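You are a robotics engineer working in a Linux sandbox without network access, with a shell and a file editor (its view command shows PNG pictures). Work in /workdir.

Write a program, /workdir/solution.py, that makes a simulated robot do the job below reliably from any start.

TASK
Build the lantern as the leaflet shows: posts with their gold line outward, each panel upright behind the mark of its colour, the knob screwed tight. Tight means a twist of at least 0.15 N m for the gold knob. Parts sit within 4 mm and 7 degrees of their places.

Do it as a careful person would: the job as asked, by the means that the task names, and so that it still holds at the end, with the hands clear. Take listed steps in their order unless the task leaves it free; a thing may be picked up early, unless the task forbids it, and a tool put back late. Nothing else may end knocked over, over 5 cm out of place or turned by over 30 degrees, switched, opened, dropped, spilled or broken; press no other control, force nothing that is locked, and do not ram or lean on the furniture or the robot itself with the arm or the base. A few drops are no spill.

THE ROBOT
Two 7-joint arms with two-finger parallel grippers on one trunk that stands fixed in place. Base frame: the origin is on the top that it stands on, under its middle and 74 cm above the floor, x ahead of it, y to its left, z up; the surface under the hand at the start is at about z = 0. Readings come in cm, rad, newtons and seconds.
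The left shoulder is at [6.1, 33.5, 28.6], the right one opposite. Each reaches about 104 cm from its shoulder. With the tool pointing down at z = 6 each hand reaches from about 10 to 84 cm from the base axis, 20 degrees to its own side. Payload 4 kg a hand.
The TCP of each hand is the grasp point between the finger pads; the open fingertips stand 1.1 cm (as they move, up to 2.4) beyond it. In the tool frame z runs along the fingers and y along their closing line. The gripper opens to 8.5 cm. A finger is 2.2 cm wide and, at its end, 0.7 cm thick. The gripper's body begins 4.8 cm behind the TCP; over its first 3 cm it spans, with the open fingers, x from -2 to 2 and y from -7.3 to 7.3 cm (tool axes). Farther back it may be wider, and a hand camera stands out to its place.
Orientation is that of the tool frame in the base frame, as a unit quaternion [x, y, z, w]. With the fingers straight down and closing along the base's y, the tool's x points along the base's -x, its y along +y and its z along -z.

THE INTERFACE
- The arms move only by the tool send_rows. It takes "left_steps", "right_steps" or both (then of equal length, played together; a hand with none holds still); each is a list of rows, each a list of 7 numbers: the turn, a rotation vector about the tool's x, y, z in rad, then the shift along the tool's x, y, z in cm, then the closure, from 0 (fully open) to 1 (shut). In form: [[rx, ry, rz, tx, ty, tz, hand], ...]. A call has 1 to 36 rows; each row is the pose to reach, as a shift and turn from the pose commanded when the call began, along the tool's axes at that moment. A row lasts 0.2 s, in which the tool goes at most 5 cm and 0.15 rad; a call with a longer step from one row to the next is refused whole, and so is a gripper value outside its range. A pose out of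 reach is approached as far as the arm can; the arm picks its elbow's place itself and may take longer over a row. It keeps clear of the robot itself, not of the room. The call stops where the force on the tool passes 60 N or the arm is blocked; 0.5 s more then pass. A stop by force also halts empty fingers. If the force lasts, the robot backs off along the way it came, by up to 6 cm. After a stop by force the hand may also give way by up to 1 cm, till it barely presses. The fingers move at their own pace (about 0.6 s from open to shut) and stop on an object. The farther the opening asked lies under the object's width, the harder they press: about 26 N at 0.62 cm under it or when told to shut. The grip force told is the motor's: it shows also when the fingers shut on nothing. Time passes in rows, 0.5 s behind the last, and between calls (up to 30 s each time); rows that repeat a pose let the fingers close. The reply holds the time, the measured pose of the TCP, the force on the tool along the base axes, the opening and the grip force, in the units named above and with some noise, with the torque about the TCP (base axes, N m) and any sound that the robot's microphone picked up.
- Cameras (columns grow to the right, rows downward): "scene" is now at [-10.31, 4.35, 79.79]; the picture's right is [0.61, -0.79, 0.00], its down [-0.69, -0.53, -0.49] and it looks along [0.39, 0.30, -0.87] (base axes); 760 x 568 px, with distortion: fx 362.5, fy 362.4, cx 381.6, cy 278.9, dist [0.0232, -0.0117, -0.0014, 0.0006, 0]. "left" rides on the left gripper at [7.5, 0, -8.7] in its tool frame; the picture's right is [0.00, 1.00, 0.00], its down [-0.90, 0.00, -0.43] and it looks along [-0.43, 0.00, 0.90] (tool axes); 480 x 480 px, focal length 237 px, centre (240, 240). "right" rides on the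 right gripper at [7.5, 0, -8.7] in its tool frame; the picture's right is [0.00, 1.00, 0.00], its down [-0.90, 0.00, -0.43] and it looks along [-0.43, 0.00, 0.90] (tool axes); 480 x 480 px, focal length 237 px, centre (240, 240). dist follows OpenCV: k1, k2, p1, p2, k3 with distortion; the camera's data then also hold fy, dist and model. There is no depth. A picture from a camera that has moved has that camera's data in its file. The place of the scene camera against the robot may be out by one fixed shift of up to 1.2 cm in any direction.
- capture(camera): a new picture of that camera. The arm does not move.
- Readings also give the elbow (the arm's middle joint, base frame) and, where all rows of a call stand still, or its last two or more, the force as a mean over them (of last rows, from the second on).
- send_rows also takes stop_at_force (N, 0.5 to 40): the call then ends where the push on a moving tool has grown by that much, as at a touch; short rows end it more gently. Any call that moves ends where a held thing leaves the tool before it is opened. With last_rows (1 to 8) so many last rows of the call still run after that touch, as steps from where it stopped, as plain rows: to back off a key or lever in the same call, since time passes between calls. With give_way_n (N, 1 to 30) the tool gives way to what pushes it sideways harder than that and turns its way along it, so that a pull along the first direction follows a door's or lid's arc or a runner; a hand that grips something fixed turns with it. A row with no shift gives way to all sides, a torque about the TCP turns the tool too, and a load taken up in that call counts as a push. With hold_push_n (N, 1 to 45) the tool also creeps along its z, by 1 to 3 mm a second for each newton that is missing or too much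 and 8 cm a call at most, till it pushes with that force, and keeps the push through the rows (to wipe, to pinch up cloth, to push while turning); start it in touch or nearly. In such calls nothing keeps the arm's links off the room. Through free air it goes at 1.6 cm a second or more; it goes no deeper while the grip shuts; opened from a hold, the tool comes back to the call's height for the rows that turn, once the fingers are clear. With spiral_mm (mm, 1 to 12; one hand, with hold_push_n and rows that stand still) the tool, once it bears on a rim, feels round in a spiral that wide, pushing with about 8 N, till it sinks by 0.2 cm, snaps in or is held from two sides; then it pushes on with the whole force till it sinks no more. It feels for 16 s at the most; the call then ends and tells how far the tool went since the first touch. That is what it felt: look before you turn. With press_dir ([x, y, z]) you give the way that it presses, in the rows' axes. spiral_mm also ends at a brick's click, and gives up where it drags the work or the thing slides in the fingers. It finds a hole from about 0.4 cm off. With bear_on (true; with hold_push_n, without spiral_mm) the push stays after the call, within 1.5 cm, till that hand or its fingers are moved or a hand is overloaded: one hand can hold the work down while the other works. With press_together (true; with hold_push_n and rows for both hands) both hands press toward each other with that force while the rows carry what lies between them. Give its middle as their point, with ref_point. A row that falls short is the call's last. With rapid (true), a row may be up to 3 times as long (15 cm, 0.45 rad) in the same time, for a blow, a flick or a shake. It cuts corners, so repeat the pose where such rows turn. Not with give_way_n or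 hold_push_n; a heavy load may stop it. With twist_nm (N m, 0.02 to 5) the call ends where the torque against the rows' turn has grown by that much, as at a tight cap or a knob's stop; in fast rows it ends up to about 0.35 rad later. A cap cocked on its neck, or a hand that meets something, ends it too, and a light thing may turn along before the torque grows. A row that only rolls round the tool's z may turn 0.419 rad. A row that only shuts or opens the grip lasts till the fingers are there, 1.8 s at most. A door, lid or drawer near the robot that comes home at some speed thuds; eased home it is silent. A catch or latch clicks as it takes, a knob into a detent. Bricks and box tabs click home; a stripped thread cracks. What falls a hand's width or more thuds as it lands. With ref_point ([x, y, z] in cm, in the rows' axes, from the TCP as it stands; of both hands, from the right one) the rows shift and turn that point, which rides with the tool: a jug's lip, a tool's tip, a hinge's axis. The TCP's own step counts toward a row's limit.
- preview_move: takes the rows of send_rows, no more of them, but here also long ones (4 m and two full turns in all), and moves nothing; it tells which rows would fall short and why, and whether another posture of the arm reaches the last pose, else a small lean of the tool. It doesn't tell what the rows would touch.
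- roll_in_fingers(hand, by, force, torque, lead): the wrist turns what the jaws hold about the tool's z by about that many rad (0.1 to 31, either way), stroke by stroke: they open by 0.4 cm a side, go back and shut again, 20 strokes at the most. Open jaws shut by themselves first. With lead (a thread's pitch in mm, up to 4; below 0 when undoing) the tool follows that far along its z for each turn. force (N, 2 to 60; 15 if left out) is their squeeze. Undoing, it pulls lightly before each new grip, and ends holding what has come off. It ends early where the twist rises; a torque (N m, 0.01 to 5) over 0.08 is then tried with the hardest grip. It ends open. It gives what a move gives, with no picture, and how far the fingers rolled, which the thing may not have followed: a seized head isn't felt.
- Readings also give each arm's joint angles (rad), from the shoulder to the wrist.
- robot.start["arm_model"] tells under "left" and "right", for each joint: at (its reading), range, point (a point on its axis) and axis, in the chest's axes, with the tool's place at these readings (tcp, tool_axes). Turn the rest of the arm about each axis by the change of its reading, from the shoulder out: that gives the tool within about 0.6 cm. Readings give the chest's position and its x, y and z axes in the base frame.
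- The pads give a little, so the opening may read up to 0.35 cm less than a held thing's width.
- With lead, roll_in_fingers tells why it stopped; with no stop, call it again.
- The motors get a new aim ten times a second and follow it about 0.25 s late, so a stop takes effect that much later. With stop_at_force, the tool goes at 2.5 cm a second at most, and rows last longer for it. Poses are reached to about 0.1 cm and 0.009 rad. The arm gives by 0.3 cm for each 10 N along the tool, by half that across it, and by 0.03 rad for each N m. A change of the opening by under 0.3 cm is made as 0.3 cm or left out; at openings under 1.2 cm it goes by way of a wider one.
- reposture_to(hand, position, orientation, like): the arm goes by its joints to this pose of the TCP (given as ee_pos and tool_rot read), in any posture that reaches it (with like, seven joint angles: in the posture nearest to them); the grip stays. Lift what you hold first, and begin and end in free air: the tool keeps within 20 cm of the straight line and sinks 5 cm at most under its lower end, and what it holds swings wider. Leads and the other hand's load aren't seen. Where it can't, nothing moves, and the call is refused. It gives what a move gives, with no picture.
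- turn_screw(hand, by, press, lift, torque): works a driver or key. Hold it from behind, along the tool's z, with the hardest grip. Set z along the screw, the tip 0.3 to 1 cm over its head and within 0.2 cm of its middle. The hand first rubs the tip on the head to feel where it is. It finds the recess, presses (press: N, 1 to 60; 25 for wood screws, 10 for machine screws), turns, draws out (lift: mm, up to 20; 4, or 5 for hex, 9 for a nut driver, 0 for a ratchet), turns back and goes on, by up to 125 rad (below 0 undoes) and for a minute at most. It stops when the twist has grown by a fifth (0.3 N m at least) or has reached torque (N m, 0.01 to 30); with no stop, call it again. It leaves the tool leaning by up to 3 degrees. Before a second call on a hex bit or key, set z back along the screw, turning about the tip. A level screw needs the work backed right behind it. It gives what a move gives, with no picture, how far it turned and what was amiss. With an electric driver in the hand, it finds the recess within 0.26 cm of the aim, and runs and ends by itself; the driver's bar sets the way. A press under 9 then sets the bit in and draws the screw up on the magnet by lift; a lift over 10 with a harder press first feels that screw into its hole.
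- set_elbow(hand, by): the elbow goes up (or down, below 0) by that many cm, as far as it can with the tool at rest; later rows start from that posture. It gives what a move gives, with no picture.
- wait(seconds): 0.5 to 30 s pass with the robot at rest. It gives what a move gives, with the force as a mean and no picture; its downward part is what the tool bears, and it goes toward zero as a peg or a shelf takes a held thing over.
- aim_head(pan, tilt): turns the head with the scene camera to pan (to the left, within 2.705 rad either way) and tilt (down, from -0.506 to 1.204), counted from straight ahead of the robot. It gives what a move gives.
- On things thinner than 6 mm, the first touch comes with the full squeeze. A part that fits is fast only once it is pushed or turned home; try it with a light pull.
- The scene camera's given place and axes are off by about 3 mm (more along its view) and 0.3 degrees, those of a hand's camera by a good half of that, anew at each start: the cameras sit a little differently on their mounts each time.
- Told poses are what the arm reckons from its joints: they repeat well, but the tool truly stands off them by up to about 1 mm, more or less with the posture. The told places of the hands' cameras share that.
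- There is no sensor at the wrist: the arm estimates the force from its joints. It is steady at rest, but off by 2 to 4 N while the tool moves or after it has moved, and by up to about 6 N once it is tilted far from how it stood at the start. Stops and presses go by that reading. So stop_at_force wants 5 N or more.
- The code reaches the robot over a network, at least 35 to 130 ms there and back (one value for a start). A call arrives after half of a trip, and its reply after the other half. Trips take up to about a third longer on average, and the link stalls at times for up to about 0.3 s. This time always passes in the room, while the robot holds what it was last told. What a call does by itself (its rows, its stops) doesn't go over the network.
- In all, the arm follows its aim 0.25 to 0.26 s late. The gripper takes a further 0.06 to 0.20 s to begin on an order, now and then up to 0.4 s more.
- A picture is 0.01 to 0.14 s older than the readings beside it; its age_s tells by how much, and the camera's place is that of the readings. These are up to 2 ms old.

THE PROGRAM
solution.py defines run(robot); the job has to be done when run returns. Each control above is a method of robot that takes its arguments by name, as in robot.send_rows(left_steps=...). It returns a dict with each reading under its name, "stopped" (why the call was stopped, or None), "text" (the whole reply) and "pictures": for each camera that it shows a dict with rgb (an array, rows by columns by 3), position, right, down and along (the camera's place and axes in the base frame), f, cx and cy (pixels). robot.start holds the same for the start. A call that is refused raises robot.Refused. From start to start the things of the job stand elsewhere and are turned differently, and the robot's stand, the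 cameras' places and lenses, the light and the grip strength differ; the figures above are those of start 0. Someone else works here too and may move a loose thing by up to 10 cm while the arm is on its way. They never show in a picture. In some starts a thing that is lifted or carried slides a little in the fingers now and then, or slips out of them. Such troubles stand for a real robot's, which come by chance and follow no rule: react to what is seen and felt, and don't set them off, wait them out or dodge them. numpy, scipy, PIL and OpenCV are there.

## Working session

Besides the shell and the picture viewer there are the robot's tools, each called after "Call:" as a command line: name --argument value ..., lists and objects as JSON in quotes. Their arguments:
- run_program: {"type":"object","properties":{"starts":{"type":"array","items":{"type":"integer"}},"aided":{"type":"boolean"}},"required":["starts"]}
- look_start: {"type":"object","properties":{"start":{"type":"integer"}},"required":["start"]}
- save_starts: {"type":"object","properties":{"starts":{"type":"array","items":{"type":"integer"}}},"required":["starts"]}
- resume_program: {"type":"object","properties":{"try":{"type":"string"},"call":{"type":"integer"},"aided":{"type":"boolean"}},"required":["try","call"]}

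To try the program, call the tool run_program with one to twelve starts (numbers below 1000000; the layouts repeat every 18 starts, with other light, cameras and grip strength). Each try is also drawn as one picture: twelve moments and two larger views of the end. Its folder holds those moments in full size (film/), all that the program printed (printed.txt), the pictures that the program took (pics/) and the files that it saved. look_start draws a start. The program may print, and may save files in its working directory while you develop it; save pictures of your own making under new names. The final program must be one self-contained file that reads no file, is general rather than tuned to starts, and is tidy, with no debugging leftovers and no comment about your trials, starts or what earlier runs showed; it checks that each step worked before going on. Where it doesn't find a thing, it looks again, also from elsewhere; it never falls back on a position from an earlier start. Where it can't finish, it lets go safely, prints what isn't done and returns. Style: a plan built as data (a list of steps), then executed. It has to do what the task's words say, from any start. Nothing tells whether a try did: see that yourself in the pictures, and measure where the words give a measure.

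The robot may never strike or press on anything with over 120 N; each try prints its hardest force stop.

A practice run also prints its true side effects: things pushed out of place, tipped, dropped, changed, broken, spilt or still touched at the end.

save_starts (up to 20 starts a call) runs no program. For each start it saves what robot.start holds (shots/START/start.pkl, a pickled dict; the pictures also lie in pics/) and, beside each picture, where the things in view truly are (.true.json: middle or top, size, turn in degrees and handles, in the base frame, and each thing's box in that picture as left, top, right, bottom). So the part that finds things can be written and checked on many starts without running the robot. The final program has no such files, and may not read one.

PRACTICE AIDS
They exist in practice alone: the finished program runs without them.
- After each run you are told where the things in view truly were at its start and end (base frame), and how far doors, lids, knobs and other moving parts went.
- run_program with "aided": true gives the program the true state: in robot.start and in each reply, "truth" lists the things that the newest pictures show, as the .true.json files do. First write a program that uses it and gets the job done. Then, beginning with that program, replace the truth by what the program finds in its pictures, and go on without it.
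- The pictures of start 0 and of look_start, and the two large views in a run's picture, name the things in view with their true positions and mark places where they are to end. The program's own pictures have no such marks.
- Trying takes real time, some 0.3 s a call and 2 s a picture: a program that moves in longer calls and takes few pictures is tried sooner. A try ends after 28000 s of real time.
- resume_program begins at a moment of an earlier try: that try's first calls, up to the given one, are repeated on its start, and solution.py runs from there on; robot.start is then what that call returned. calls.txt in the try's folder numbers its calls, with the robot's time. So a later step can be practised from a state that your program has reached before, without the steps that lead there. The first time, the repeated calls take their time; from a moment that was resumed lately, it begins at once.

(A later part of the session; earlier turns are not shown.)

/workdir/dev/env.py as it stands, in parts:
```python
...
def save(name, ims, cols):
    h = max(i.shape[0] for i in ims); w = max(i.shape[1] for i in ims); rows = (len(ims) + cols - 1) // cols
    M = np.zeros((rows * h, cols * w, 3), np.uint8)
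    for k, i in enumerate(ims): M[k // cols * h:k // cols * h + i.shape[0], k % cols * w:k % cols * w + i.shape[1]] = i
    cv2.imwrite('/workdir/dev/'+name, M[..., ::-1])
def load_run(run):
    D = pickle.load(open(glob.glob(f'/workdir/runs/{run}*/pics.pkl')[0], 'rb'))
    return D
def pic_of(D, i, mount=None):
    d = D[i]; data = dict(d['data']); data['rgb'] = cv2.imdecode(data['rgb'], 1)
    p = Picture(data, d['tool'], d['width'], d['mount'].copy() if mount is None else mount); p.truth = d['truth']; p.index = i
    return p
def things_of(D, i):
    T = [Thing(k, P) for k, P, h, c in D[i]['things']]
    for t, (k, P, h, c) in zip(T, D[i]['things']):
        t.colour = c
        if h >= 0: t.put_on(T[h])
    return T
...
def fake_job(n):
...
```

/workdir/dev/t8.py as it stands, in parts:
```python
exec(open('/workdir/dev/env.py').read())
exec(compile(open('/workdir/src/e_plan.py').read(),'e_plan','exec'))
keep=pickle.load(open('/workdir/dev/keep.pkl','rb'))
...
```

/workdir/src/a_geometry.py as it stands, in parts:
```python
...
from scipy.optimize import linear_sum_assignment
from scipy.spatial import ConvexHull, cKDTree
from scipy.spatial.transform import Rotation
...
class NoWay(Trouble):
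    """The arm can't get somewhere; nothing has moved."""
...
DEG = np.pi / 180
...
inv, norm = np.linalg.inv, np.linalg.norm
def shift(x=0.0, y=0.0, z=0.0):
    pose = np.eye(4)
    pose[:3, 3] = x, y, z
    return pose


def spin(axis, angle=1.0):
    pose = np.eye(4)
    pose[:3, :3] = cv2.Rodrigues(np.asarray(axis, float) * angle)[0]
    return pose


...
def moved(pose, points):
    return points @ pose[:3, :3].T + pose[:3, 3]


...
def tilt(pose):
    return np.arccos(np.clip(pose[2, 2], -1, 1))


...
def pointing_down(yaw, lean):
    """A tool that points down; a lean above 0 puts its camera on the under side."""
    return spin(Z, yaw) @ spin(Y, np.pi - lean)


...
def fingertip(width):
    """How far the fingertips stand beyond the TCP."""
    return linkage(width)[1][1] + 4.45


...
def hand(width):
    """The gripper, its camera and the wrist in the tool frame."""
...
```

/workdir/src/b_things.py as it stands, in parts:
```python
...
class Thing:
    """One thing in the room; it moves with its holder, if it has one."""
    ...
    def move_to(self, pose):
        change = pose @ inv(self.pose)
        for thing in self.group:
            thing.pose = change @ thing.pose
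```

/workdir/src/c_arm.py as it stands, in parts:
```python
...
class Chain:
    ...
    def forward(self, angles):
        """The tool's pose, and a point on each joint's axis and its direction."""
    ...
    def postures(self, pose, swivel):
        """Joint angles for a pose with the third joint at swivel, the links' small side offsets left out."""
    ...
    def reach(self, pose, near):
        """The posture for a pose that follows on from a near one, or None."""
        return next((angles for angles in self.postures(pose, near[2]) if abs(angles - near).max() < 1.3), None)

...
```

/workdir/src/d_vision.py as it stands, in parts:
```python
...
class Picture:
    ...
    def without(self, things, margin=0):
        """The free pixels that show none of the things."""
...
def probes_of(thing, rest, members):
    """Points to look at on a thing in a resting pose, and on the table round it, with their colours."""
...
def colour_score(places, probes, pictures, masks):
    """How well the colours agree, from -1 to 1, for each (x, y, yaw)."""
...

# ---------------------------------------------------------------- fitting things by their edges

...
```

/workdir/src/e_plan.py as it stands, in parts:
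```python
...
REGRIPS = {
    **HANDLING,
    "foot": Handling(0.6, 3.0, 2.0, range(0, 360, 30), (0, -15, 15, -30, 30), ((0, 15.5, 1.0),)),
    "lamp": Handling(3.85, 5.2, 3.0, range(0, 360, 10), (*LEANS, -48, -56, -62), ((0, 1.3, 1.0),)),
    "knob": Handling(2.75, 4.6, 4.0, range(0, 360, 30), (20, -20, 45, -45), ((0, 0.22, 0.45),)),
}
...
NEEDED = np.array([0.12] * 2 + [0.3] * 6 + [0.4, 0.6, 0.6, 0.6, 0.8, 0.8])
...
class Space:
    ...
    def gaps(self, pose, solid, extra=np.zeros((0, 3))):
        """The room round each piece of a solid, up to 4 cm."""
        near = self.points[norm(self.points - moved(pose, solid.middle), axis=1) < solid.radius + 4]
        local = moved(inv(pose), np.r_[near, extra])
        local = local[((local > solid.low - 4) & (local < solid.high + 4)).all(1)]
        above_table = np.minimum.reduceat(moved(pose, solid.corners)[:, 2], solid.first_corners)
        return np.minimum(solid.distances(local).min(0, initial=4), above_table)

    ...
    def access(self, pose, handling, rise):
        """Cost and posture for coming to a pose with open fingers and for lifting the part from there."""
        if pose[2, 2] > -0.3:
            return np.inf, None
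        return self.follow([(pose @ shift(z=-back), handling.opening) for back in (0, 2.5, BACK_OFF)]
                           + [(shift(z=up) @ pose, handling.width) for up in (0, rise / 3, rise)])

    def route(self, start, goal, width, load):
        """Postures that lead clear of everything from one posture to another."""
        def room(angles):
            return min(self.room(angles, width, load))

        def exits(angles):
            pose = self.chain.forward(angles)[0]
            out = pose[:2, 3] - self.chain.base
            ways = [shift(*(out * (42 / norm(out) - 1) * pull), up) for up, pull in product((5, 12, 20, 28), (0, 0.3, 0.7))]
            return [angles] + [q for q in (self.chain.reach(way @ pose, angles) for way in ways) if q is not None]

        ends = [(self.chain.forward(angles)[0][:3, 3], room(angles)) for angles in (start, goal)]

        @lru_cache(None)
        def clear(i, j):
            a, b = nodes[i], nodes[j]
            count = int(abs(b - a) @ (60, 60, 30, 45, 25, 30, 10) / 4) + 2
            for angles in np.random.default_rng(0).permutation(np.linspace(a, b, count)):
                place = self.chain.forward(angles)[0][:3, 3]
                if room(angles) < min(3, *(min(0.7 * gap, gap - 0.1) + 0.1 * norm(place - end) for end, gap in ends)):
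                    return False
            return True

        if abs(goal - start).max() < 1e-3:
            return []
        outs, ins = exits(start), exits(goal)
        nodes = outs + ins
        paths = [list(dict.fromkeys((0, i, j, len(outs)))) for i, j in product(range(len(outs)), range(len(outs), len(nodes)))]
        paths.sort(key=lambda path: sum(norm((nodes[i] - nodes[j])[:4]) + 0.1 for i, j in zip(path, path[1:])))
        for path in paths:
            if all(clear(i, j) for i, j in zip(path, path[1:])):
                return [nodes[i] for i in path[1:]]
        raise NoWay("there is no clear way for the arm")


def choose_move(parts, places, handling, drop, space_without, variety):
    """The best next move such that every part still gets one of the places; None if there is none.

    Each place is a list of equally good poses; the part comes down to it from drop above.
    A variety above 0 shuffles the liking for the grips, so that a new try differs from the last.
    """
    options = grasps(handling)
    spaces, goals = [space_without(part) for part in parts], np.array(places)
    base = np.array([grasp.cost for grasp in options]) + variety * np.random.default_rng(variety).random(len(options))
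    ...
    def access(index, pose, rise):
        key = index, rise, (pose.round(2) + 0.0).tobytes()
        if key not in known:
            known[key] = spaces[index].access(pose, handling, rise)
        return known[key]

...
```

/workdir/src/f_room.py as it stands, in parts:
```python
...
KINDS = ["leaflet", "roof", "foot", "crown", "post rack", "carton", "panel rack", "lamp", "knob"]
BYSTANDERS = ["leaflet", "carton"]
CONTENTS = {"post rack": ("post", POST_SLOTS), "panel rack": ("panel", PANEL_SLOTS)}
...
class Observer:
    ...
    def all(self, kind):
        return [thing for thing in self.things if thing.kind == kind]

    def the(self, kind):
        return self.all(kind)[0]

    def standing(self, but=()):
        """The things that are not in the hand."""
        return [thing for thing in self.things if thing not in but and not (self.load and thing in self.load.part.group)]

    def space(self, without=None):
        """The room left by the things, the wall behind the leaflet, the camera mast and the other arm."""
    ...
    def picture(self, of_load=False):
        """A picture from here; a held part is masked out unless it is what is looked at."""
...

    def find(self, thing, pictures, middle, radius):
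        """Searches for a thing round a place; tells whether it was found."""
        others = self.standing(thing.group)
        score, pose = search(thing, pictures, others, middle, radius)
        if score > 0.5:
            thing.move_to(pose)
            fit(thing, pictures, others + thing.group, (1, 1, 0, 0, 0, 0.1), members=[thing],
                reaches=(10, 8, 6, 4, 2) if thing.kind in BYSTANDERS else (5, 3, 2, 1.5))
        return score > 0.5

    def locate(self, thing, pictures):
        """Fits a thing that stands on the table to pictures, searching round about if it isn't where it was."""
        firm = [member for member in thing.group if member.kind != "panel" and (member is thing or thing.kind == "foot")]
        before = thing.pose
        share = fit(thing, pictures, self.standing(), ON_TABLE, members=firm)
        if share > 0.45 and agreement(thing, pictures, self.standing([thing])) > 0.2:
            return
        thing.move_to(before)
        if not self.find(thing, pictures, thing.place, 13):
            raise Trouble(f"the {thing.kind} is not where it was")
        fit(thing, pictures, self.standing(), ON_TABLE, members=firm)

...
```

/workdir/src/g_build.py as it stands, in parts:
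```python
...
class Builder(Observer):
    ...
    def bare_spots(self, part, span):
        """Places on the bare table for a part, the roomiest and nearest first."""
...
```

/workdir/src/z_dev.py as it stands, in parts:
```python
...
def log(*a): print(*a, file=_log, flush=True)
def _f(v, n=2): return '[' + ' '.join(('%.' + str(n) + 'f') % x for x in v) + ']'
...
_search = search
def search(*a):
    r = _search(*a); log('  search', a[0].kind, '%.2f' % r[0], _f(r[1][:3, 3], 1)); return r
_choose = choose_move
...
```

View /workdir/runs/020_start12/film.png

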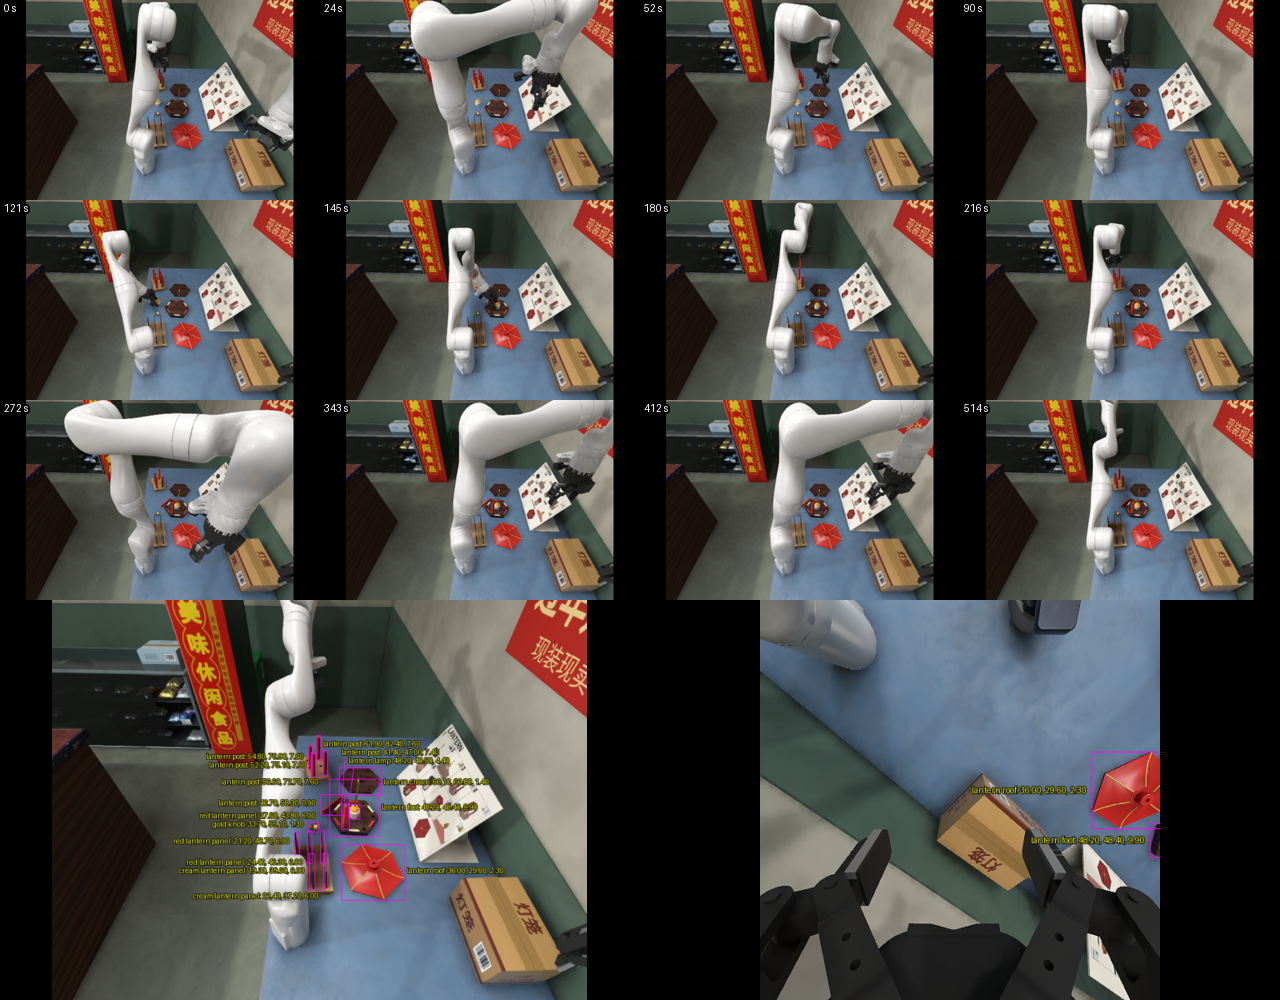

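```bash
cd /workdir && sed -n '20,90p' runs/020_start12/log.txt | cut -c1-200; ls runs/020_start12 runs/020_start12/film
```

```text
READ_FOOT #19
  fit foot [10, 11, 12] share 0.46 d [0.11 0.15 0.00] [0 0 7] z 0.00 TRUE-est [-0.08 -0.03 0.05] yaw -0.4 tilt 0
  fit foot [10, 11, 12] share 0.93 d [-0.08 0.08 0.00] [0 0 -6] z 0.00 TRUE-est [0.01 -0.09 0.05] yaw -0.1 tilt 0
READ_POSTS #32
  fit post rack [13, 14] share 0.93 d [0.13 -0.43 0.00] [0 0 10] z 0.00 
1.27 0.44 1.17 0.67 1.19 0.70 1.37 0.70 1.33 0.78 1.41 0.71 READ_PANELS #36
  fit panel rack [15, 16] share 0.92 d [0.14 0.12 0.00] [0 0 2] z 0.00 
ASSEMBLE #41 lamp
 moves lamp ['3.2@40'] q [-1.14 0.90 0.00 1.80 -0.91 0.91 -0.56] [-0.79 0.88 0.00 1.71 -0.77 1.02 -0.60] 2.0s
  fit lamp [17, 18] share 0.92 d [-0.07 0.16 0.00] [0 0 3] z 0.00 TRUE-est [0.10 0.04 0.00] yaw -0.0 tilt 0
  fit foot [19, 20] share 0.89 d [-0.01 -0.02 0.00] [0 0 -1] z 0.00 TRUE-est [0.02 -0.07 0.05] yaw -0.0 tilt 0
LOWER #57
  fit lamp [21] share 0.85 d [0.00 -0.01 0.07] [0 0 -0] z 22.04 TRUE-est [0.06 -0.01 -0.04] yaw -0.0 tilt 0
   #63 send t147 [47.88 49.24 4.83] e [-0.00 0.02 0.37] F [0 2 -0] w 3.92 TOUCH
CHECK_SEATED #65 lamp
  fit foot [22, 23] share 0.84 d [-0.02 -0.12 0.00] [0 0 2] z 0.00 TRUE-est [0.02 0.04 0.05] yaw -0.1 tilt 0
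  fit lamp [22, 23] share 0.92 d [-0.04 0.04 0.03] [3 1 -2] z 2.03 TRUE-est [0.03 0.10 -0.03] yaw -0.0 tilt 0
ASSEMBLE #69 post
 moves post ['1.1@-10', '1.1@-18', '1.2@-18', '1.3@18', '1.3@-10', '1.5@0'] q [-0.67 0.95 0.00 0.93 0.08 1.11 -0.43] [-0.23 0.41 0.00 2.02 0.26 0.73 -1.76] 1.7s
  fit post rack [24, 25, 26] share 0.90 d [-0.00 -0.03 0.00] [0 0 -2] z 0.00 
  fit post [24, 25, 26] share 0.87 d [0.07 0.00 0.00] [0 0 3] z 0.90 TRUE-est [0.07 -0.09 -0.10] yaw -0.3 tilt 0
  fit foot [27, 28] share 0.86 d [0.05 0.08 0.00] [0 0 -1] z 0.00 TRUE-est [-0.02 -0.05 0.05] yaw -0.0 tilt 0
  agree foot 0.40
LOWER #89
  fit post [29] share 0.78 d [0.03 0.01 0.10] [-0 -0 0] z 5.70 TRUE-est [0.05 -0.08 -0.20] yaw 0.0 tilt 0
   #95 send t198 [41.41 46.65 12.97] e [-0.01 -0.04 0.47] F [0 -2 1] w 1.57 TOUCH
CHECK_SEATED #97 post
  fit foot [30, 31, 32] share 0.91 d [-0.01 0.01 0.00] [0 0 1] z 0.00 TRUE-est [-0.01 -0.05 0.05] yaw -0.1 tilt 0
  agree foot 0.43
  fit post [30, 31, 32] share 0.80 d [0.04 -0.02 0.12] [-0 -2 -10] z 0.72 TRUE-est [0.10 0.01 -0.12] yaw 0.4 tilt 0
ASSEMBLE #104 post
 moves post ['1.1@-18', '1.2@-18', '1.3@18', '1.3@-10', '1.6@0'] q [-0.75 0.94 0.00 0.98 0.12 0.93 -0.38] [-0.52 0.73 0.00 1.44 -0.34 1.10 2.05] 1.5s
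  fit post rack [33, 34, 35] share 0.89 d [0.10 0.02 0.00] [0 0 -0] z 0.00 
  fit post [33, 34, 35] share 0.82 d [0.00 0.03 0.00] [0 0 7] z 0.90 TRUE-est [0.14 0.00 -0.10] yaw -0.6 tilt 0
   #120 repo t241 [55.94 58.33 23.00] e [0.94 7.96 5.03] F [-0 1 -1] w 0.0 heard: thud stopped (left hand): the held thing left the tool; the commanded pose is now the measured one
  TROUBLE assemble the part slipped out of the fingers
RECOVER #120
  fit roof [40, 41, 42] share 0.74 d [0.03 0.11 0.00] [0 0 6] z 0.00 TRUE-est [0.04 -0.02 0.00] yaw 0.2 tilt 0
  fit foot [40, 41, 42] share 0.83 d [-0.04 -0.02 0.00] [0 0 1] z 0.00 TRUE-est [0.03 -0.03 0.05] yaw -0.2 tilt 0
  fit crown [40, 41, 42] share 0.86 d [0.27 0.28 0.00] [0 0 -2] z 0.00 TRUE-est [0.03 -0.05 0.00] yaw -0.2 tilt 0
  fit post rack [40, 41, 42] share 0.91 d [-0.10 0.14 0.00] [0 0 -1] z 0.00 
  fit panel rack [40, 41, 42] share 0.77 d [-0.06 0.01 0.00] [0 0 1] z 0.00 
  fit knob [40, 41, 42] share 0.86 d [0.00 0.03 0.20] [14 -0 -0] z 1.33 TRUE-est [0.08 0.01 -0.03] yaw 0.0 tilt 90
FIND_LOST #136 post
  fit post [43, 44, 45] share 0.23 d [0.06 -0.08 0.00] [2 5 5] z 0.60 TRUE-est [-8.49 8.44 -6.50] yaw 81.6 tilt 90
  fit post [43, 44, 45] share 0.24 d [-0.01 0.01 -0.00] [-1 1 2] z 0.90 TRUE-est [4.55 -2.38 -0.10] yaw -0.7 tilt 0
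  search post 0.29 [52.6 59.0 0.0]
  search post 0.31 [93.4 82.3 0.0]
  TROUBLE find_lost the post is lost
  TROUBLE recover the post is lost
RECOVER #143
  fit roof [50, 51, 52] share 0.79 d [-0.02 -0.01 0.00] [0 0 1] z 0.00 TRUE-est [0.06 -0.01 0.00] yaw 0.1 tilt 0
  fit foot [50, 51, 52] share 0.81 d [-0.02 -0.02 0.00] [0 0 1] z 0.00 TRUE-est [0.04 -0.01 0.05] yaw -0.2 tilt 0
  fit crown [50, 51, 52] share 0.80 d [-0.03 -0.03 0.00] [0 0 0] z 0.00 TRUE-est [0.06 -0.01 0.00] yaw -0.2 tilt 0
  fit post rack [50, 51, 52] share 0.91 d [-0.02 0.01 0.00] [0 0 -1] z 0.00 
  fit panel rack [50, 51, 52] share 0.84 d [-0.01 0.01 0.00] [0 0 -0] z 0.00 
  fit knob [50, 51, 52] share 0.84 d [0.00 0.03 -0.02] [13 0 -0] z 1.33 TRUE-est [0.07 0.03 -0.03] yaw -0.0 tilt 90
FIND_LOST #159 post
  fit post [53, 54, 55] share 0.20 d [-0.02 0.01 0.00] [-0 -1 0] z 0.60 TRUE-est [-8.36 8.37 -6.50] yaw 81.9 tilt 90
  fit post [53, 54, 55] share 0.23 d [0.03 0.03 -0.01] [-4 3 -1] z 0.89 TRUE-est [4.62 -2.37 -0.09] yaw -0.5 tilt 0
  search post 0.15 [44.6 81.6 0.0]
  search post 0.42 [41.3 57.9 0.0]
  TROUBLE find_lost the post is lost
  TROUBLE recover the post is lost
RECOVER #167
  fit roof [60, 61, 62] share 0.81 d [-0.00 0.00 0.00] [0 0 -1] z 0.00 TRUE-est [0.07 -0.01 0.00] yaw 0.1 tilt 0
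  fit foot [60, 61, 62] share 0.82 d [0.00 0.03 0.00] [0 0 0] z 0.00 TRUE-est [0.04 -0.03 0.05] yaw -0.2 tilt 0
  fit crown [60, 61, 62] share 0.81 d [-0.00 0.02 0.00] [0 0 1] z 0.00 TRUE-est [0.06 -0.03 0.00] yaw -0.2 tilt 0
  fit post rack [60, 61, 62] share 0.92 d [0.01 -0.02 0.00] [0 0 -2] z 0.00 
  fit panel rack [60, 61, 62] share 0.82 d [0.06 -0.00 0.00] [0 0 1] z 0.00 
  fit knob [60, 61, 62] share 0.84 d [0.00 -0.02 0.02] [4 0 -0] z 1.33 TRUE-est [0.07 0.00 -0.03] yaw 0.0 tilt 90
runs/020_start12:
calls.txt
film
film.png
log.txt
pics
pics.pkl
printed.txt
solution.py

runs/020_start12/film:
00_0s.png
01_24s.png
02_52s.png
03_90s.png
04_121s.png
05_145s.png
06_180s.png
07_216s.png
08_272s.png
09_343s.png
10_412s.png
11_514s.png
```

```bash
cd /workdir && sed -n '18,200p' runs/020_start9/log.txt | grep -v "  fit\|agree" | cut -c1-220 | head -70
```

```text
  search knob 0.77 [44.5 64.9 0.0]
READ_FOOT #19
READ_POSTS #33
1.24 0.44 1.10 0.60 1.21 0.69 1.06 0.63 1.25 0.63 1.27 0.64 READ_PANELS #37
SET_ASIDE #42 foot
 moves foot ['0.9@-15'] q [-0.40 0.82 0.00 1.06 0.07 1.01 -0.27] [1.11 0.18 0.00 2.16 0.34 0.87 -1.98] 0.3s
  TROUBLE set_aside there is no clear way for the arm
RECOVER #52
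PUT_BACK #52
LOWER #53
   #57 send t136 [68.32 61.33 18.17] e [0.04 0.01 0.34] F [0 1 -2] w 0.6 TOUCH
SET_ASIDE #75 foot
 moves foot ['1.0@-15'] q [-0.40 0.82 0.00 1.06 0.07 1.02 -0.27] [1.11 0.18 0.00 2.16 0.34 0.87 -1.98] 0.3s
  TROUBLE set_aside there is no clear way for the arm
RECOVER #86
PUT_BACK #86
LOWER #87
SET_ASIDE #109 foot
 moves foot ['2.7@-15'] q [-0.47 0.82 0.00 1.04 -0.11 1.03 0.41] [1.10 0.09 0.00 2.28 0.38 0.71 -1.48] 0.5s
LOWER #125
   #129 send t271 [25.60 10.94 18.21] e [0.13 0.01 0.35] F [-1 -0 -4] w 0.6 TOUCH
ASSEMBLE #135 lamp
 moves lamp ['3.9@40'] q [-0.70 0.95 0.00 1.61 -0.88 0.96 -0.71] [0.38 0.82 0.00 1.92 -0.48 1.04 -0.29] 1.9s
LOWER #155
   #161 send t326 [26.83 11.23 4.82] e [0.02 0.02 0.33] F [-0 0 0] w 3.88 TOUCH
CHECK_SEATED #163 lamp
ASSEMBLE #167 post
 moves post ['1.2@-18', '1.5@-18', '2.8@-18', '3.7@0', '4.3@-10', '5.0@0'] q [-0.66 0.85 0.00 1.17 0.11 0.82 -0.33] [0.74 0.50 0.00 1.90 -0.29 0.97 2.48] 2.7s
  TROUBLE assemble there is no clear way for the arm
RECOVER #181
PUT_BACK #181
LOWER #182
ASSEMBLE #206 post
 moves post ['1.8@-18', '2.0@-18', '3.0@-18', '4.1@0', '4.7@-10', '5.9@0'] q [-0.68 0.98 0.00 0.88 0.09 0.97 -0.28] [0.74 0.50 0.00 1.90 -0.29 0.97 2.48] 1.6s
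  TROUBLE assemble there is no clear way for the arm
RECOVER #220
PUT_BACK #220
LOWER #221
ASSEMBLE #245 post
 moves post ['1.8@-18', '1.9@-18', '3.3@-18', '4.2@0', '5.6@0', '5.8@-10'] q [-0.76 0.96 0.00 0.95 0.06 0.93 -0.20] [0.74 0.50 0.00 1.90 -0.28 0.97 2.48] 2.0s
LOWER #266
CHECK_SEATED #274 post
ASSEMBLE #281 post
 moves post ['1.4@-18', '2.8@-18', '3.6@0', '4.3@-10', '5.0@0'] q [-0.67 0.85 0.00 1.18 0.10 0.81 -0.28] [0.47 0.38 0.00 2.13 -0.51 0.68 1.91] 2.3s
LOWER #303
   #309 send t596 [32.61 8.54 13.08] e [0.03 -0.01 0.31] F [0 1 0] w 1.55 TOUCH
CHECK_SEATED #311 post
ASSEMBLE #318 post
 moves post ['2.7@-18', '3.7@0', '4.3@-10', '5.0@0'] q [-0.69 0.98 0.00 0.88 0.08 0.97 -0.25] [1.25 0.31 0.00 2.25 0.28 0.84 -2.63] 1.8s
  TROUBLE assemble there is no clear way for the arm
RECOVER #332
PUT_BACK #332
LOWER #333
ASSEMBLE #357 post
 moves post ['3.1@-18', '4.1@0', '4.7@-10', '5.9@0'] q [-0.69 0.98 0.00 0.87 0.08 0.98 -0.24] [1.25 0.29 0.00 2.24 0.27 0.86 -2.62] 2.0s
  TROUBLE assemble there is no clear way for the arm
RECOVER #371
PUT_BACK #371
LOWER #372
ASSEMBLE #396 post
 moves post ['3.3@-18', '4.1@0', '5.6@0', '5.8@-10'] q [-0.69 0.98 0.00 0.88 0.07 0.97 -0.23] [1.25 0.31 0.00 2.25 0.28 0.84 -2.63] 1.9s
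  TROUBLE assemble there is no clear way for the arm
RECOVER #410
PUT_BACK #410
LOWER #411
ASSEMBLE #435 post
 moves post ['3.4@-18', '3.9@0', '5.6@-10', '5.7@0'] q [-0.69 0.98 0.00 0.88 0.07 0.98 -0.21] [1.25 0.29 0.00 2.24 0.27 0.86 -2.62] 1.6s
  TROUBLE assemble there is no clear way for the arm
RECOVER #449
PUT_BACK #449
```

```bash
cd /workdir && cat > dev/t10.py <<'EOF'
exec(open('/workdir/dev/env.py').read())
D=load_run('020_start0')
P=[pic_of(D,i) for i in range(7)]
ims=[p.rgb.astype(np.uint8) for p in P]
ims.append((np.clip(P[0].maps[...,[2,4,0]],0,1)*255).astype(np.uint8))
save('o.png',ims,4)
EOF
python dev/t10.py
```

```text
(no output)
```

View /workdir/dev/o.png

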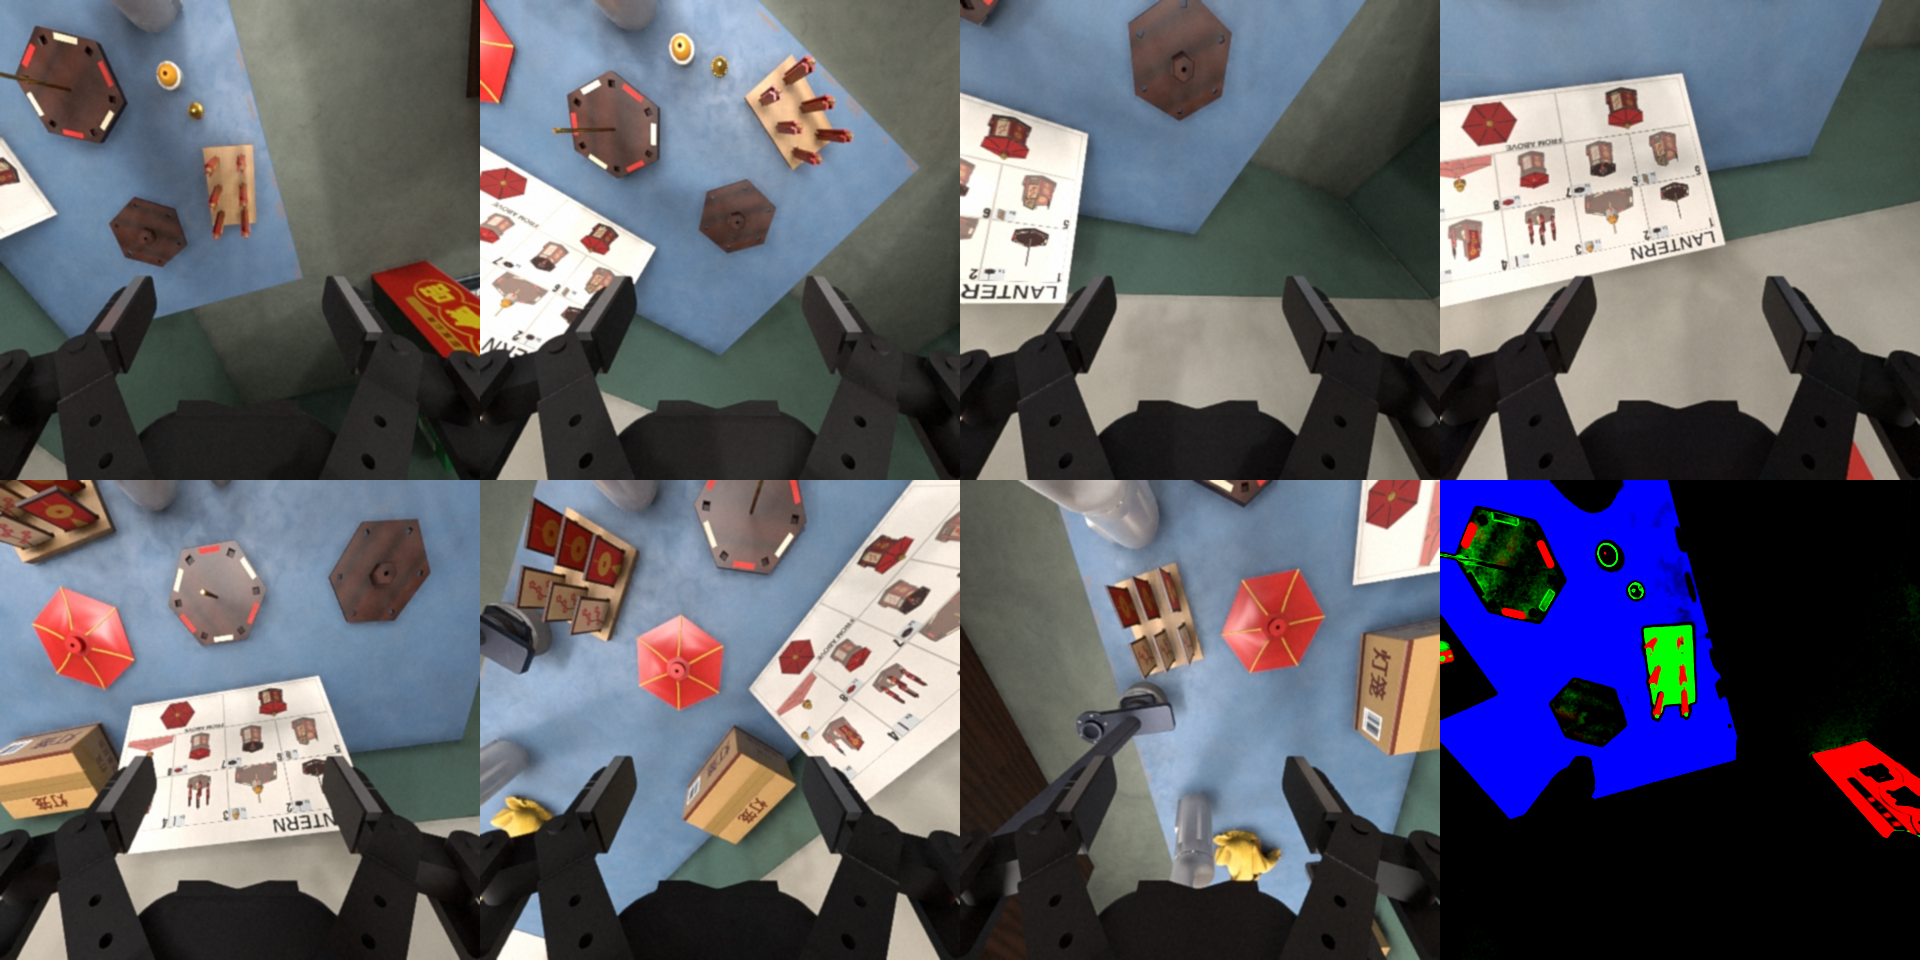

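```bash
cd /workdir && cat > dev/t10.py <<'EOF'
exec(open('/workdir/dev/env.py').read())
D=load_run('017_start3')
ims=[]
for i,d in enumerate(D):
    if d['load'] is not None and d['things'][d['load']][0]=='panel': print(i,d['things'][d['load']][3],end='; ')
for i in (15,16):
    p=pic_of(D,i); ims.append(cv2.resize(p.rgb.astype(np.uint8),None,fx=1.5,fy=1.5,interpolation=cv2.INTER_CUBIC))
for i in (80,110):
    p=pic_of(D,i); ims.append(cv2.resize(p.rgb.astype(np.uint8),None,fx=1.5,fy=1.5,interpolation=cv2.INTER_CUBIC))
save('o.png',ims,2)
EOF
python dev/t10.py
```

```text
78 red; 79 red; 80 red; 86 red; 87 red; 88 red; 93 red; 94 red; 95 red; 101 cream; 102 cream; 103 cream; 109 cream; 110 cream; 111 cream; 117 cream; 118 cream; 119 cream; 
```

View /workdir/dev/o.png

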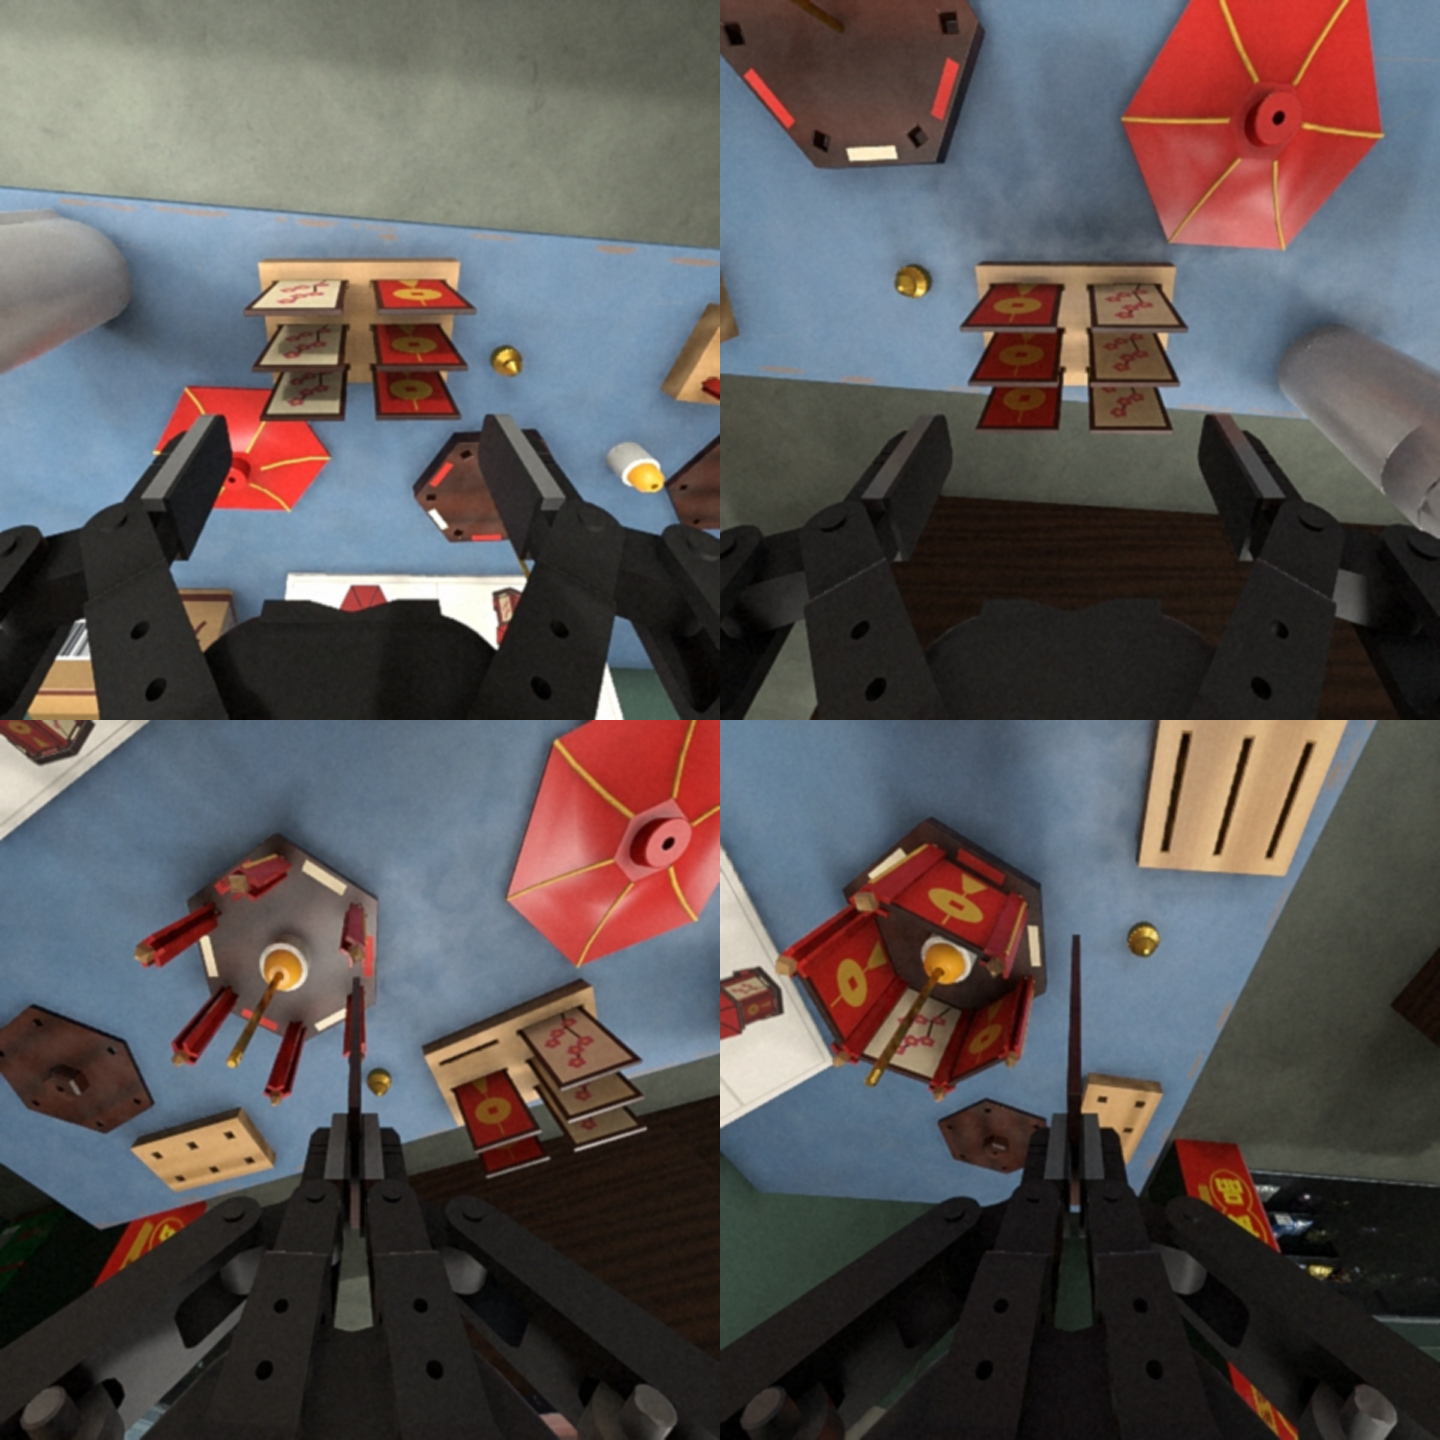

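```bash
cd /workdir && python - <<'EOF'
import re
p='src/d_vision.py'; s=open(p).read()
a=s.index('def search('); b=s.index('# ---------------------------------------------------------------- fitting things by their edges')
s=s[:a]+'''def leaders(places, scores, each, count):
    """The best places, but only a few from each part of the table."""
    places = places[np.argsort(-scores)][:20 * count]
    cells = np.unique(places[:, :2] // 5, axis=0, return_inverse=True)[1].ravel()
    order = np.argsort(cells, kind="stable")
    rank = np.arange(len(order)) - np.searchsorted(cells[order], cells[order])
    return places[np.sort(order[rank < each])][:count]


def search(thing, pictures, known, middle, radius):
    """Likely places for a thing within a radius by its colours: (score, pose) pairs, the best first."""
    masks = [picture.without(known) for picture in pictures]
    taken = cKDTree(np.concatenate([[(1e3, 1e3)]] + [moved(t.pose, t.shape.skin)[:, :2] for t in known]))
    pitch = np.clip(thing.shape.solid.radius / 6, 0.7, 2.5)
    axis = np.arange(-radius, radius + pitch, pitch)
    grid = np.array([xy for xy in product(axis, axis) if np.hypot(*xy) <= radius]) + middle[:2]
    spots = [picture.cells(np.c_[grid, np.full(len(grid), 1.0)], mask) for picture, mask in zip(pictures, masks)]
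    filled = sum(picture.maps[v, u, 1] * seen for picture, (v, u, seen) in zip(pictures, spots)) > 0
    grid = grid[filled & (taken.query(grid)[0] > 1.0)]
    rng, found = np.random.default_rng(0), []
    for rest in thing.shape.rests if len(grid) else ():
        probes = probes_of(thing, rest, thing.group)
        repeat = thing.shape.repeat if tilt(rest) < 0.1 else 2 * np.pi
        yaws = np.arange(0, repeat + 1e-6, 0.2 if pitch > 1 else 0.5)
        places = np.array([(*xy, yaw) for xy in grid for yaw in yaws
                           if thing.kind != "leaflet" or xy @ (np.cos(yaw), np.sin(yaw)) < 0])
        for count, each, keep in ((15, 40, 4000), (60, 8, 400), (None, 2, 24)):
            few = [array[:count] for array in probes]
            scores = np.concatenate([colour_score(chunk, few, pictures, masks)
                                     for chunk in np.array_split(places, len(places) // 10000 + 1)])
            places = leaders(places, scores, each, keep)
        for spread in (0.6, 0.5, 0.4, 0.25, 0.15, 0.1):
            trials = places + rng.normal(size=(16, *places.shape)) * spread * (pitch, pitch, 0.25 * (repeat > 0))
            trials[0] = places
            scores = colour_score(trials.reshape(-1, 3), probes, pictures, masks).reshape(16, -1)
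            places = trials[scores.argmax(0), np.arange(len(places))]
        found += [(score, shift(*place[:2]) @ spin(Z, place[2]) @ rest) for score, place in zip(scores.max(0), places)]
    return sorted(found, key=lambda pair: -pair[0])


'''+s[b:]
open(p,'w').write(s)

p='src/f_room.py'; s=open(p).read()
a=s.index('    def find(self'); b=s.index('    def locate(self')
s=s[:a]+'''    def find(self, thing, pictures, middle, radius):
        """Searches for a thing round a place, by its colours and then its edges; tells whether it was found."""
        others, tried = self.standing(thing.group), []
        for score, pose in search(thing, pictures, others, middle, radius):
            if score > 0.45 and len(tried) < 4 and all(norm((pose - other)[:3]) > 1.5 for _, other in tried):
                thing.move_to(pose)
                share = fit(thing, pictures, others + thing.group, (1, 1, 0, 0, 0, 0.1), members=[thing],
                            reaches=(10, 8, 6, 4, 2) if thing.kind in BYSTANDERS else (5, 3, 2, 1.5))
                tried.append((score + share, thing.pose))
        merit, pose = max(tried, key=lambda pair: pair[0], default=(0, thing.pose))
        thing.move_to(pose)
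        return merit > (0.7 if thing.kind in BYSTANDERS else 1.1)

'''+s[b:]
open(p,'w').write(s)

p='src/e_plan.py'; s=open(p).read()
a=s.index('    def route(self'); b=s.index('def choose_move(')
s=s[:a]+'''    def route(self, start, goal, width, load):
        """Postures that lead clear of everything from one posture to another, by a short and low way."""
        def room(angles):
            return min(self.room(angles, width, load))

        def exits(angles):
            pose = self.chain.forward(angles)[0]
            out = pose[:2, 3] - self.chain.base
            ways = [shift(*(out * (radius / norm(out) - 1)), up)
                    for up, radius in product((0, 4, 10, 18, 28), (norm(out), norm(out) / 2 + 22, 40, 29))]
            return [q for q in (self.chain.reach(way @ pose, angles) for way in ways[1:]) if q is not None and room(q) > 1]

        ends = [(self.chain.forward(angles)[0][:3, 3], room(angles)) for angles in (start, goal)]

        @lru_cache(None)
        def clear(i, j):
            count = int(abs(nodes[i] - nodes[j]) @ (60, 60, 30, 45, 25, 30, 10) / 4) + 2
            for angles in np.random.default_rng(0).permutation(np.linspace(nodes[i], nodes[j], count)):
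                place = self.chain.forward(angles)[0][:3, 3]
                if room(angles) < min(3, *(min(0.7 * gap, gap - 0.1) + 0.1 * norm(place - end) for end, gap in ends)):
                    return False
            return True

        nodes = np.array([start, goal])
        if clear(0, 1):
            return [goal]
        nodes = np.array([start, goal, *exits(start), *exits(goal)])
        lengths = norm(nodes[:, None, :4] - nodes[:, :4], axis=2) + 0.15
        while True:
            before, path = dijkstra(lengths, indices=0, return_predecessors=True)[1], [1]
            while path[0] > 0:
                path.insert(0, before[path[0]])
            if path[0] < 0:
                raise NoWay("there is no clear way for the arm")
            blocked = next((leg for leg in zip(path, path[1:]) if not clear(*leg)), None)
            if not blocked:
                return list(nodes[path[1:]])
            lengths[blocked] = 0


'''+s[b:]
open(p,'w').write(s)
p='src/a_geometry.py'; s=open(p).read()
s=s.replace("from scipy.spatial import ConvexHull","from scipy.sparse.csgraph import dijkstra\nfrom scipy.spatial import ConvexHull")
open(p,'w').write(s)
p='src/z_dev.py'; s=open(p).read()
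s=s.replace("r = _search(*a); log('  search', a[0].kind, '%.2f' % r[0], _f(r[1][:3, 3], 1)); return r","r = _search(*a); log('  search', a[0].kind, *['%.2f %s' % (x[0], _f(x[1][:3, 3], 1)) for x in r[:1]]); return r")
open(p,'w').write(s)
EOF
cat > dev/t10.py <<'EOF'
exec(open('/workdir/dev/env.py').read())
_fit=fit; L=[]
def fit(*a,**k):
    r=_fit(*a,**k); L.append('%.2f'%r); return r
_search=search
def search(*a):
    r=_search(*a); L.append('%.2f|'%r[0][0] if r else '-'); return r
for run in sys.argv[1:]:
    D=load_run(run); n=int(run.split('start')[1])
    job=fake_job(n%18); P=[pic_of(D,i,job.mount) for i in range(7)]
    t0=time.time(); out=[]
    for kind in KINDS:
        thing=Thing(kind,np.eye(4)); content,slots=CONTENTS.get(kind,(None,[]))
        for slot in slots: Thing(content,slot,thing)
        L.clear(); ok=job.find(thing,P,job.chain.base+(35,10),68)
        if ok: job.things+=thing.group
        out.append('%s %s %s %s'%(kind,'' if ok else 'NO',thing.place[:2].round(0),' '.join(L)))
    print(run,'%.0fs'%(time.time()-t0),'\n  '+'\n  '.join(out))
EOF
python dev/t10.py 020_start0 020_start7
```

```text
020_start0 13s 
  leaflet  [50. 39.] 0.80| 0.35 0.58 0.32 0.44
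  roof  [29. 12.] 0.86| 0.80 0.41 0.32 0.37
  foot  [25. 40.] 0.63| 0.76 0.29 0.21 0.30
  crown  [26. 70.] 0.95| 0.77 0.31 0.15 0.28
  post rack  [ 4. 66.] 0.61| 0.98 0.52 0.46 0.39
  carton  [55. -2.] 0.78| 0.43 0.53 0.40 0.37
  panel rack  [ 8. 16.] 0.68| 0.55 0.34 0.33 0.34
  lamp  [ 7. 44.] 0.68| 0.90
  knob  [ 5. 50.] 0.78| 0.76 0.31 0.53 0.50
020_start7 15s 
  leaflet  [77. 42.] 0.81| 0.72 0.72 0.48 0.34
  roof  [34. 28.] 0.89| 0.77 0.37 0.36 0.37
  foot  [55. 50.] 0.80| 0.86 0.42 0.45 0.25
  crown  [74. 67.] 0.88| 0.62 0.84 0.38 0.28
  post rack  [59. 77.] 0.73| 0.87 0.62 0.45 0.39
  carton  [51.  2.] 0.76| 0.61 0.41 0.61 0.34
  panel rack  [27. 52.] 0.71| 0.87 0.39 0.31 0.40
  lamp  [67. 87.] 0.58| 0.96 0.51 0.95
  knob  [45. 66.] 0.81| 0.86 0.56 0.54 0.49
```

```bash
cd /workdir && cat > dev/t11.py <<'EOF'
exec(open('/workdir/dev/env.py').read())
D=load_run('020_start7'); job=fake_job(7); job.things=things_of(D,17); job.overview=[pic_of(D,i,job.mount) for i in range(7)]
lamp=job.the('lamp'); sp=job.space(lamp); h=REGRIPS['lamp']
print(lamp.place, job.bare_spots(lamp,(32,55))[:6])
res=[]
out=lamp.place[:2]-job.chain.base; az=np.arctan2(out[1],out[0])
for floor in (1.3,2.0):
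  for yaw in range(0,360,10):
    for lean in range(-70,71,5):
      for roll in (0,):
        height = floor + np.cos(lean * DEG) + 1.1 * abs(np.sin(lean * DEG))
        pose=shift(*lamp.place)@spin(Z,az)@shift(0,0,height)@pointing_down(yaw*DEG,lean*DEG)@shift(z=1-fingertip(3.85))
        if not any(job.chain.postures(pose,sw) for sw in (0,.4,-.4)): continue
        r=[(sp.gaps(pose@shift(z=-b),hand(5.2))/NEEDED) for b in (0,2.5,7)]+[sp.gaps(shift(z=u)@pose,hand(3.9))/NEEDED for u in (1,3)]
        r=np.array(r); res.append((r[0].min(),r.min(),floor,yaw,lean,np.unravel_index(r.argmin(),r.shape),sp.access(pose,h,3)[0]))
res.sort(key=lambda r:-r[1])
for r in res[:14]: print('%.2f %.2f'%r[:2],r[2:])
EOF
python dev/t11.py
```

```text
[67.265 87.029  0.   ] [array([36.01, 67.  ]), array([52.01, 63.  ]), array([42.01, 59.  ]), array([52.01, 25.  ]), array([42.01, 71.  ]), array([40.01, 45.  ])]
-0.45 -0.45 (2.0, 330, 20, (np.int64(0), np.int64(9)), inf)
-0.45 -0.45 (2.0, 150, -20, (np.int64(0), np.int64(9)), inf)
-0.73 -0.73 (1.3, 330, 20, (np.int64(0), np.int64(9)), inf)
-0.73 -0.73 (1.3, 150, -20, (np.int64(0), np.int64(9)), inf)
-0.82 -0.82 (2.0, 120, -65, (np.int64(0), np.int64(3)), inf)
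-1.18 -1.18 (1.3, 120, -60, (np.int64(0), np.int64(7)), inf)
-1.24 -1.24 (2.0, 120, -60, (np.int64(0), np.int64(7)), inf)
-1.24 -1.24 (2.0, 300, 60, (np.int64(0), np.int64(6)), inf)
-1.27 -1.27 (2.0, 300, 55, (np.int64(0), np.int64(6)), inf)
-1.27 -1.27 (2.0, 120, -55, (np.int64(0), np.int64(7)), inf)
-1.28 -1.28 (2.0, 330, 25, (np.int64(0), np.int64(9)), inf)
-1.28 -1.28 (2.0, 150, -25, (np.int64(0), np.int64(9)), inf)
-1.47 -1.47 (1.3, 300, 55, (np.int64(0), np.int64(6)), inf)
-1.47 -1.47 (1.3, 120, -55, (np.int64(0), np.int64(7)), inf)
```

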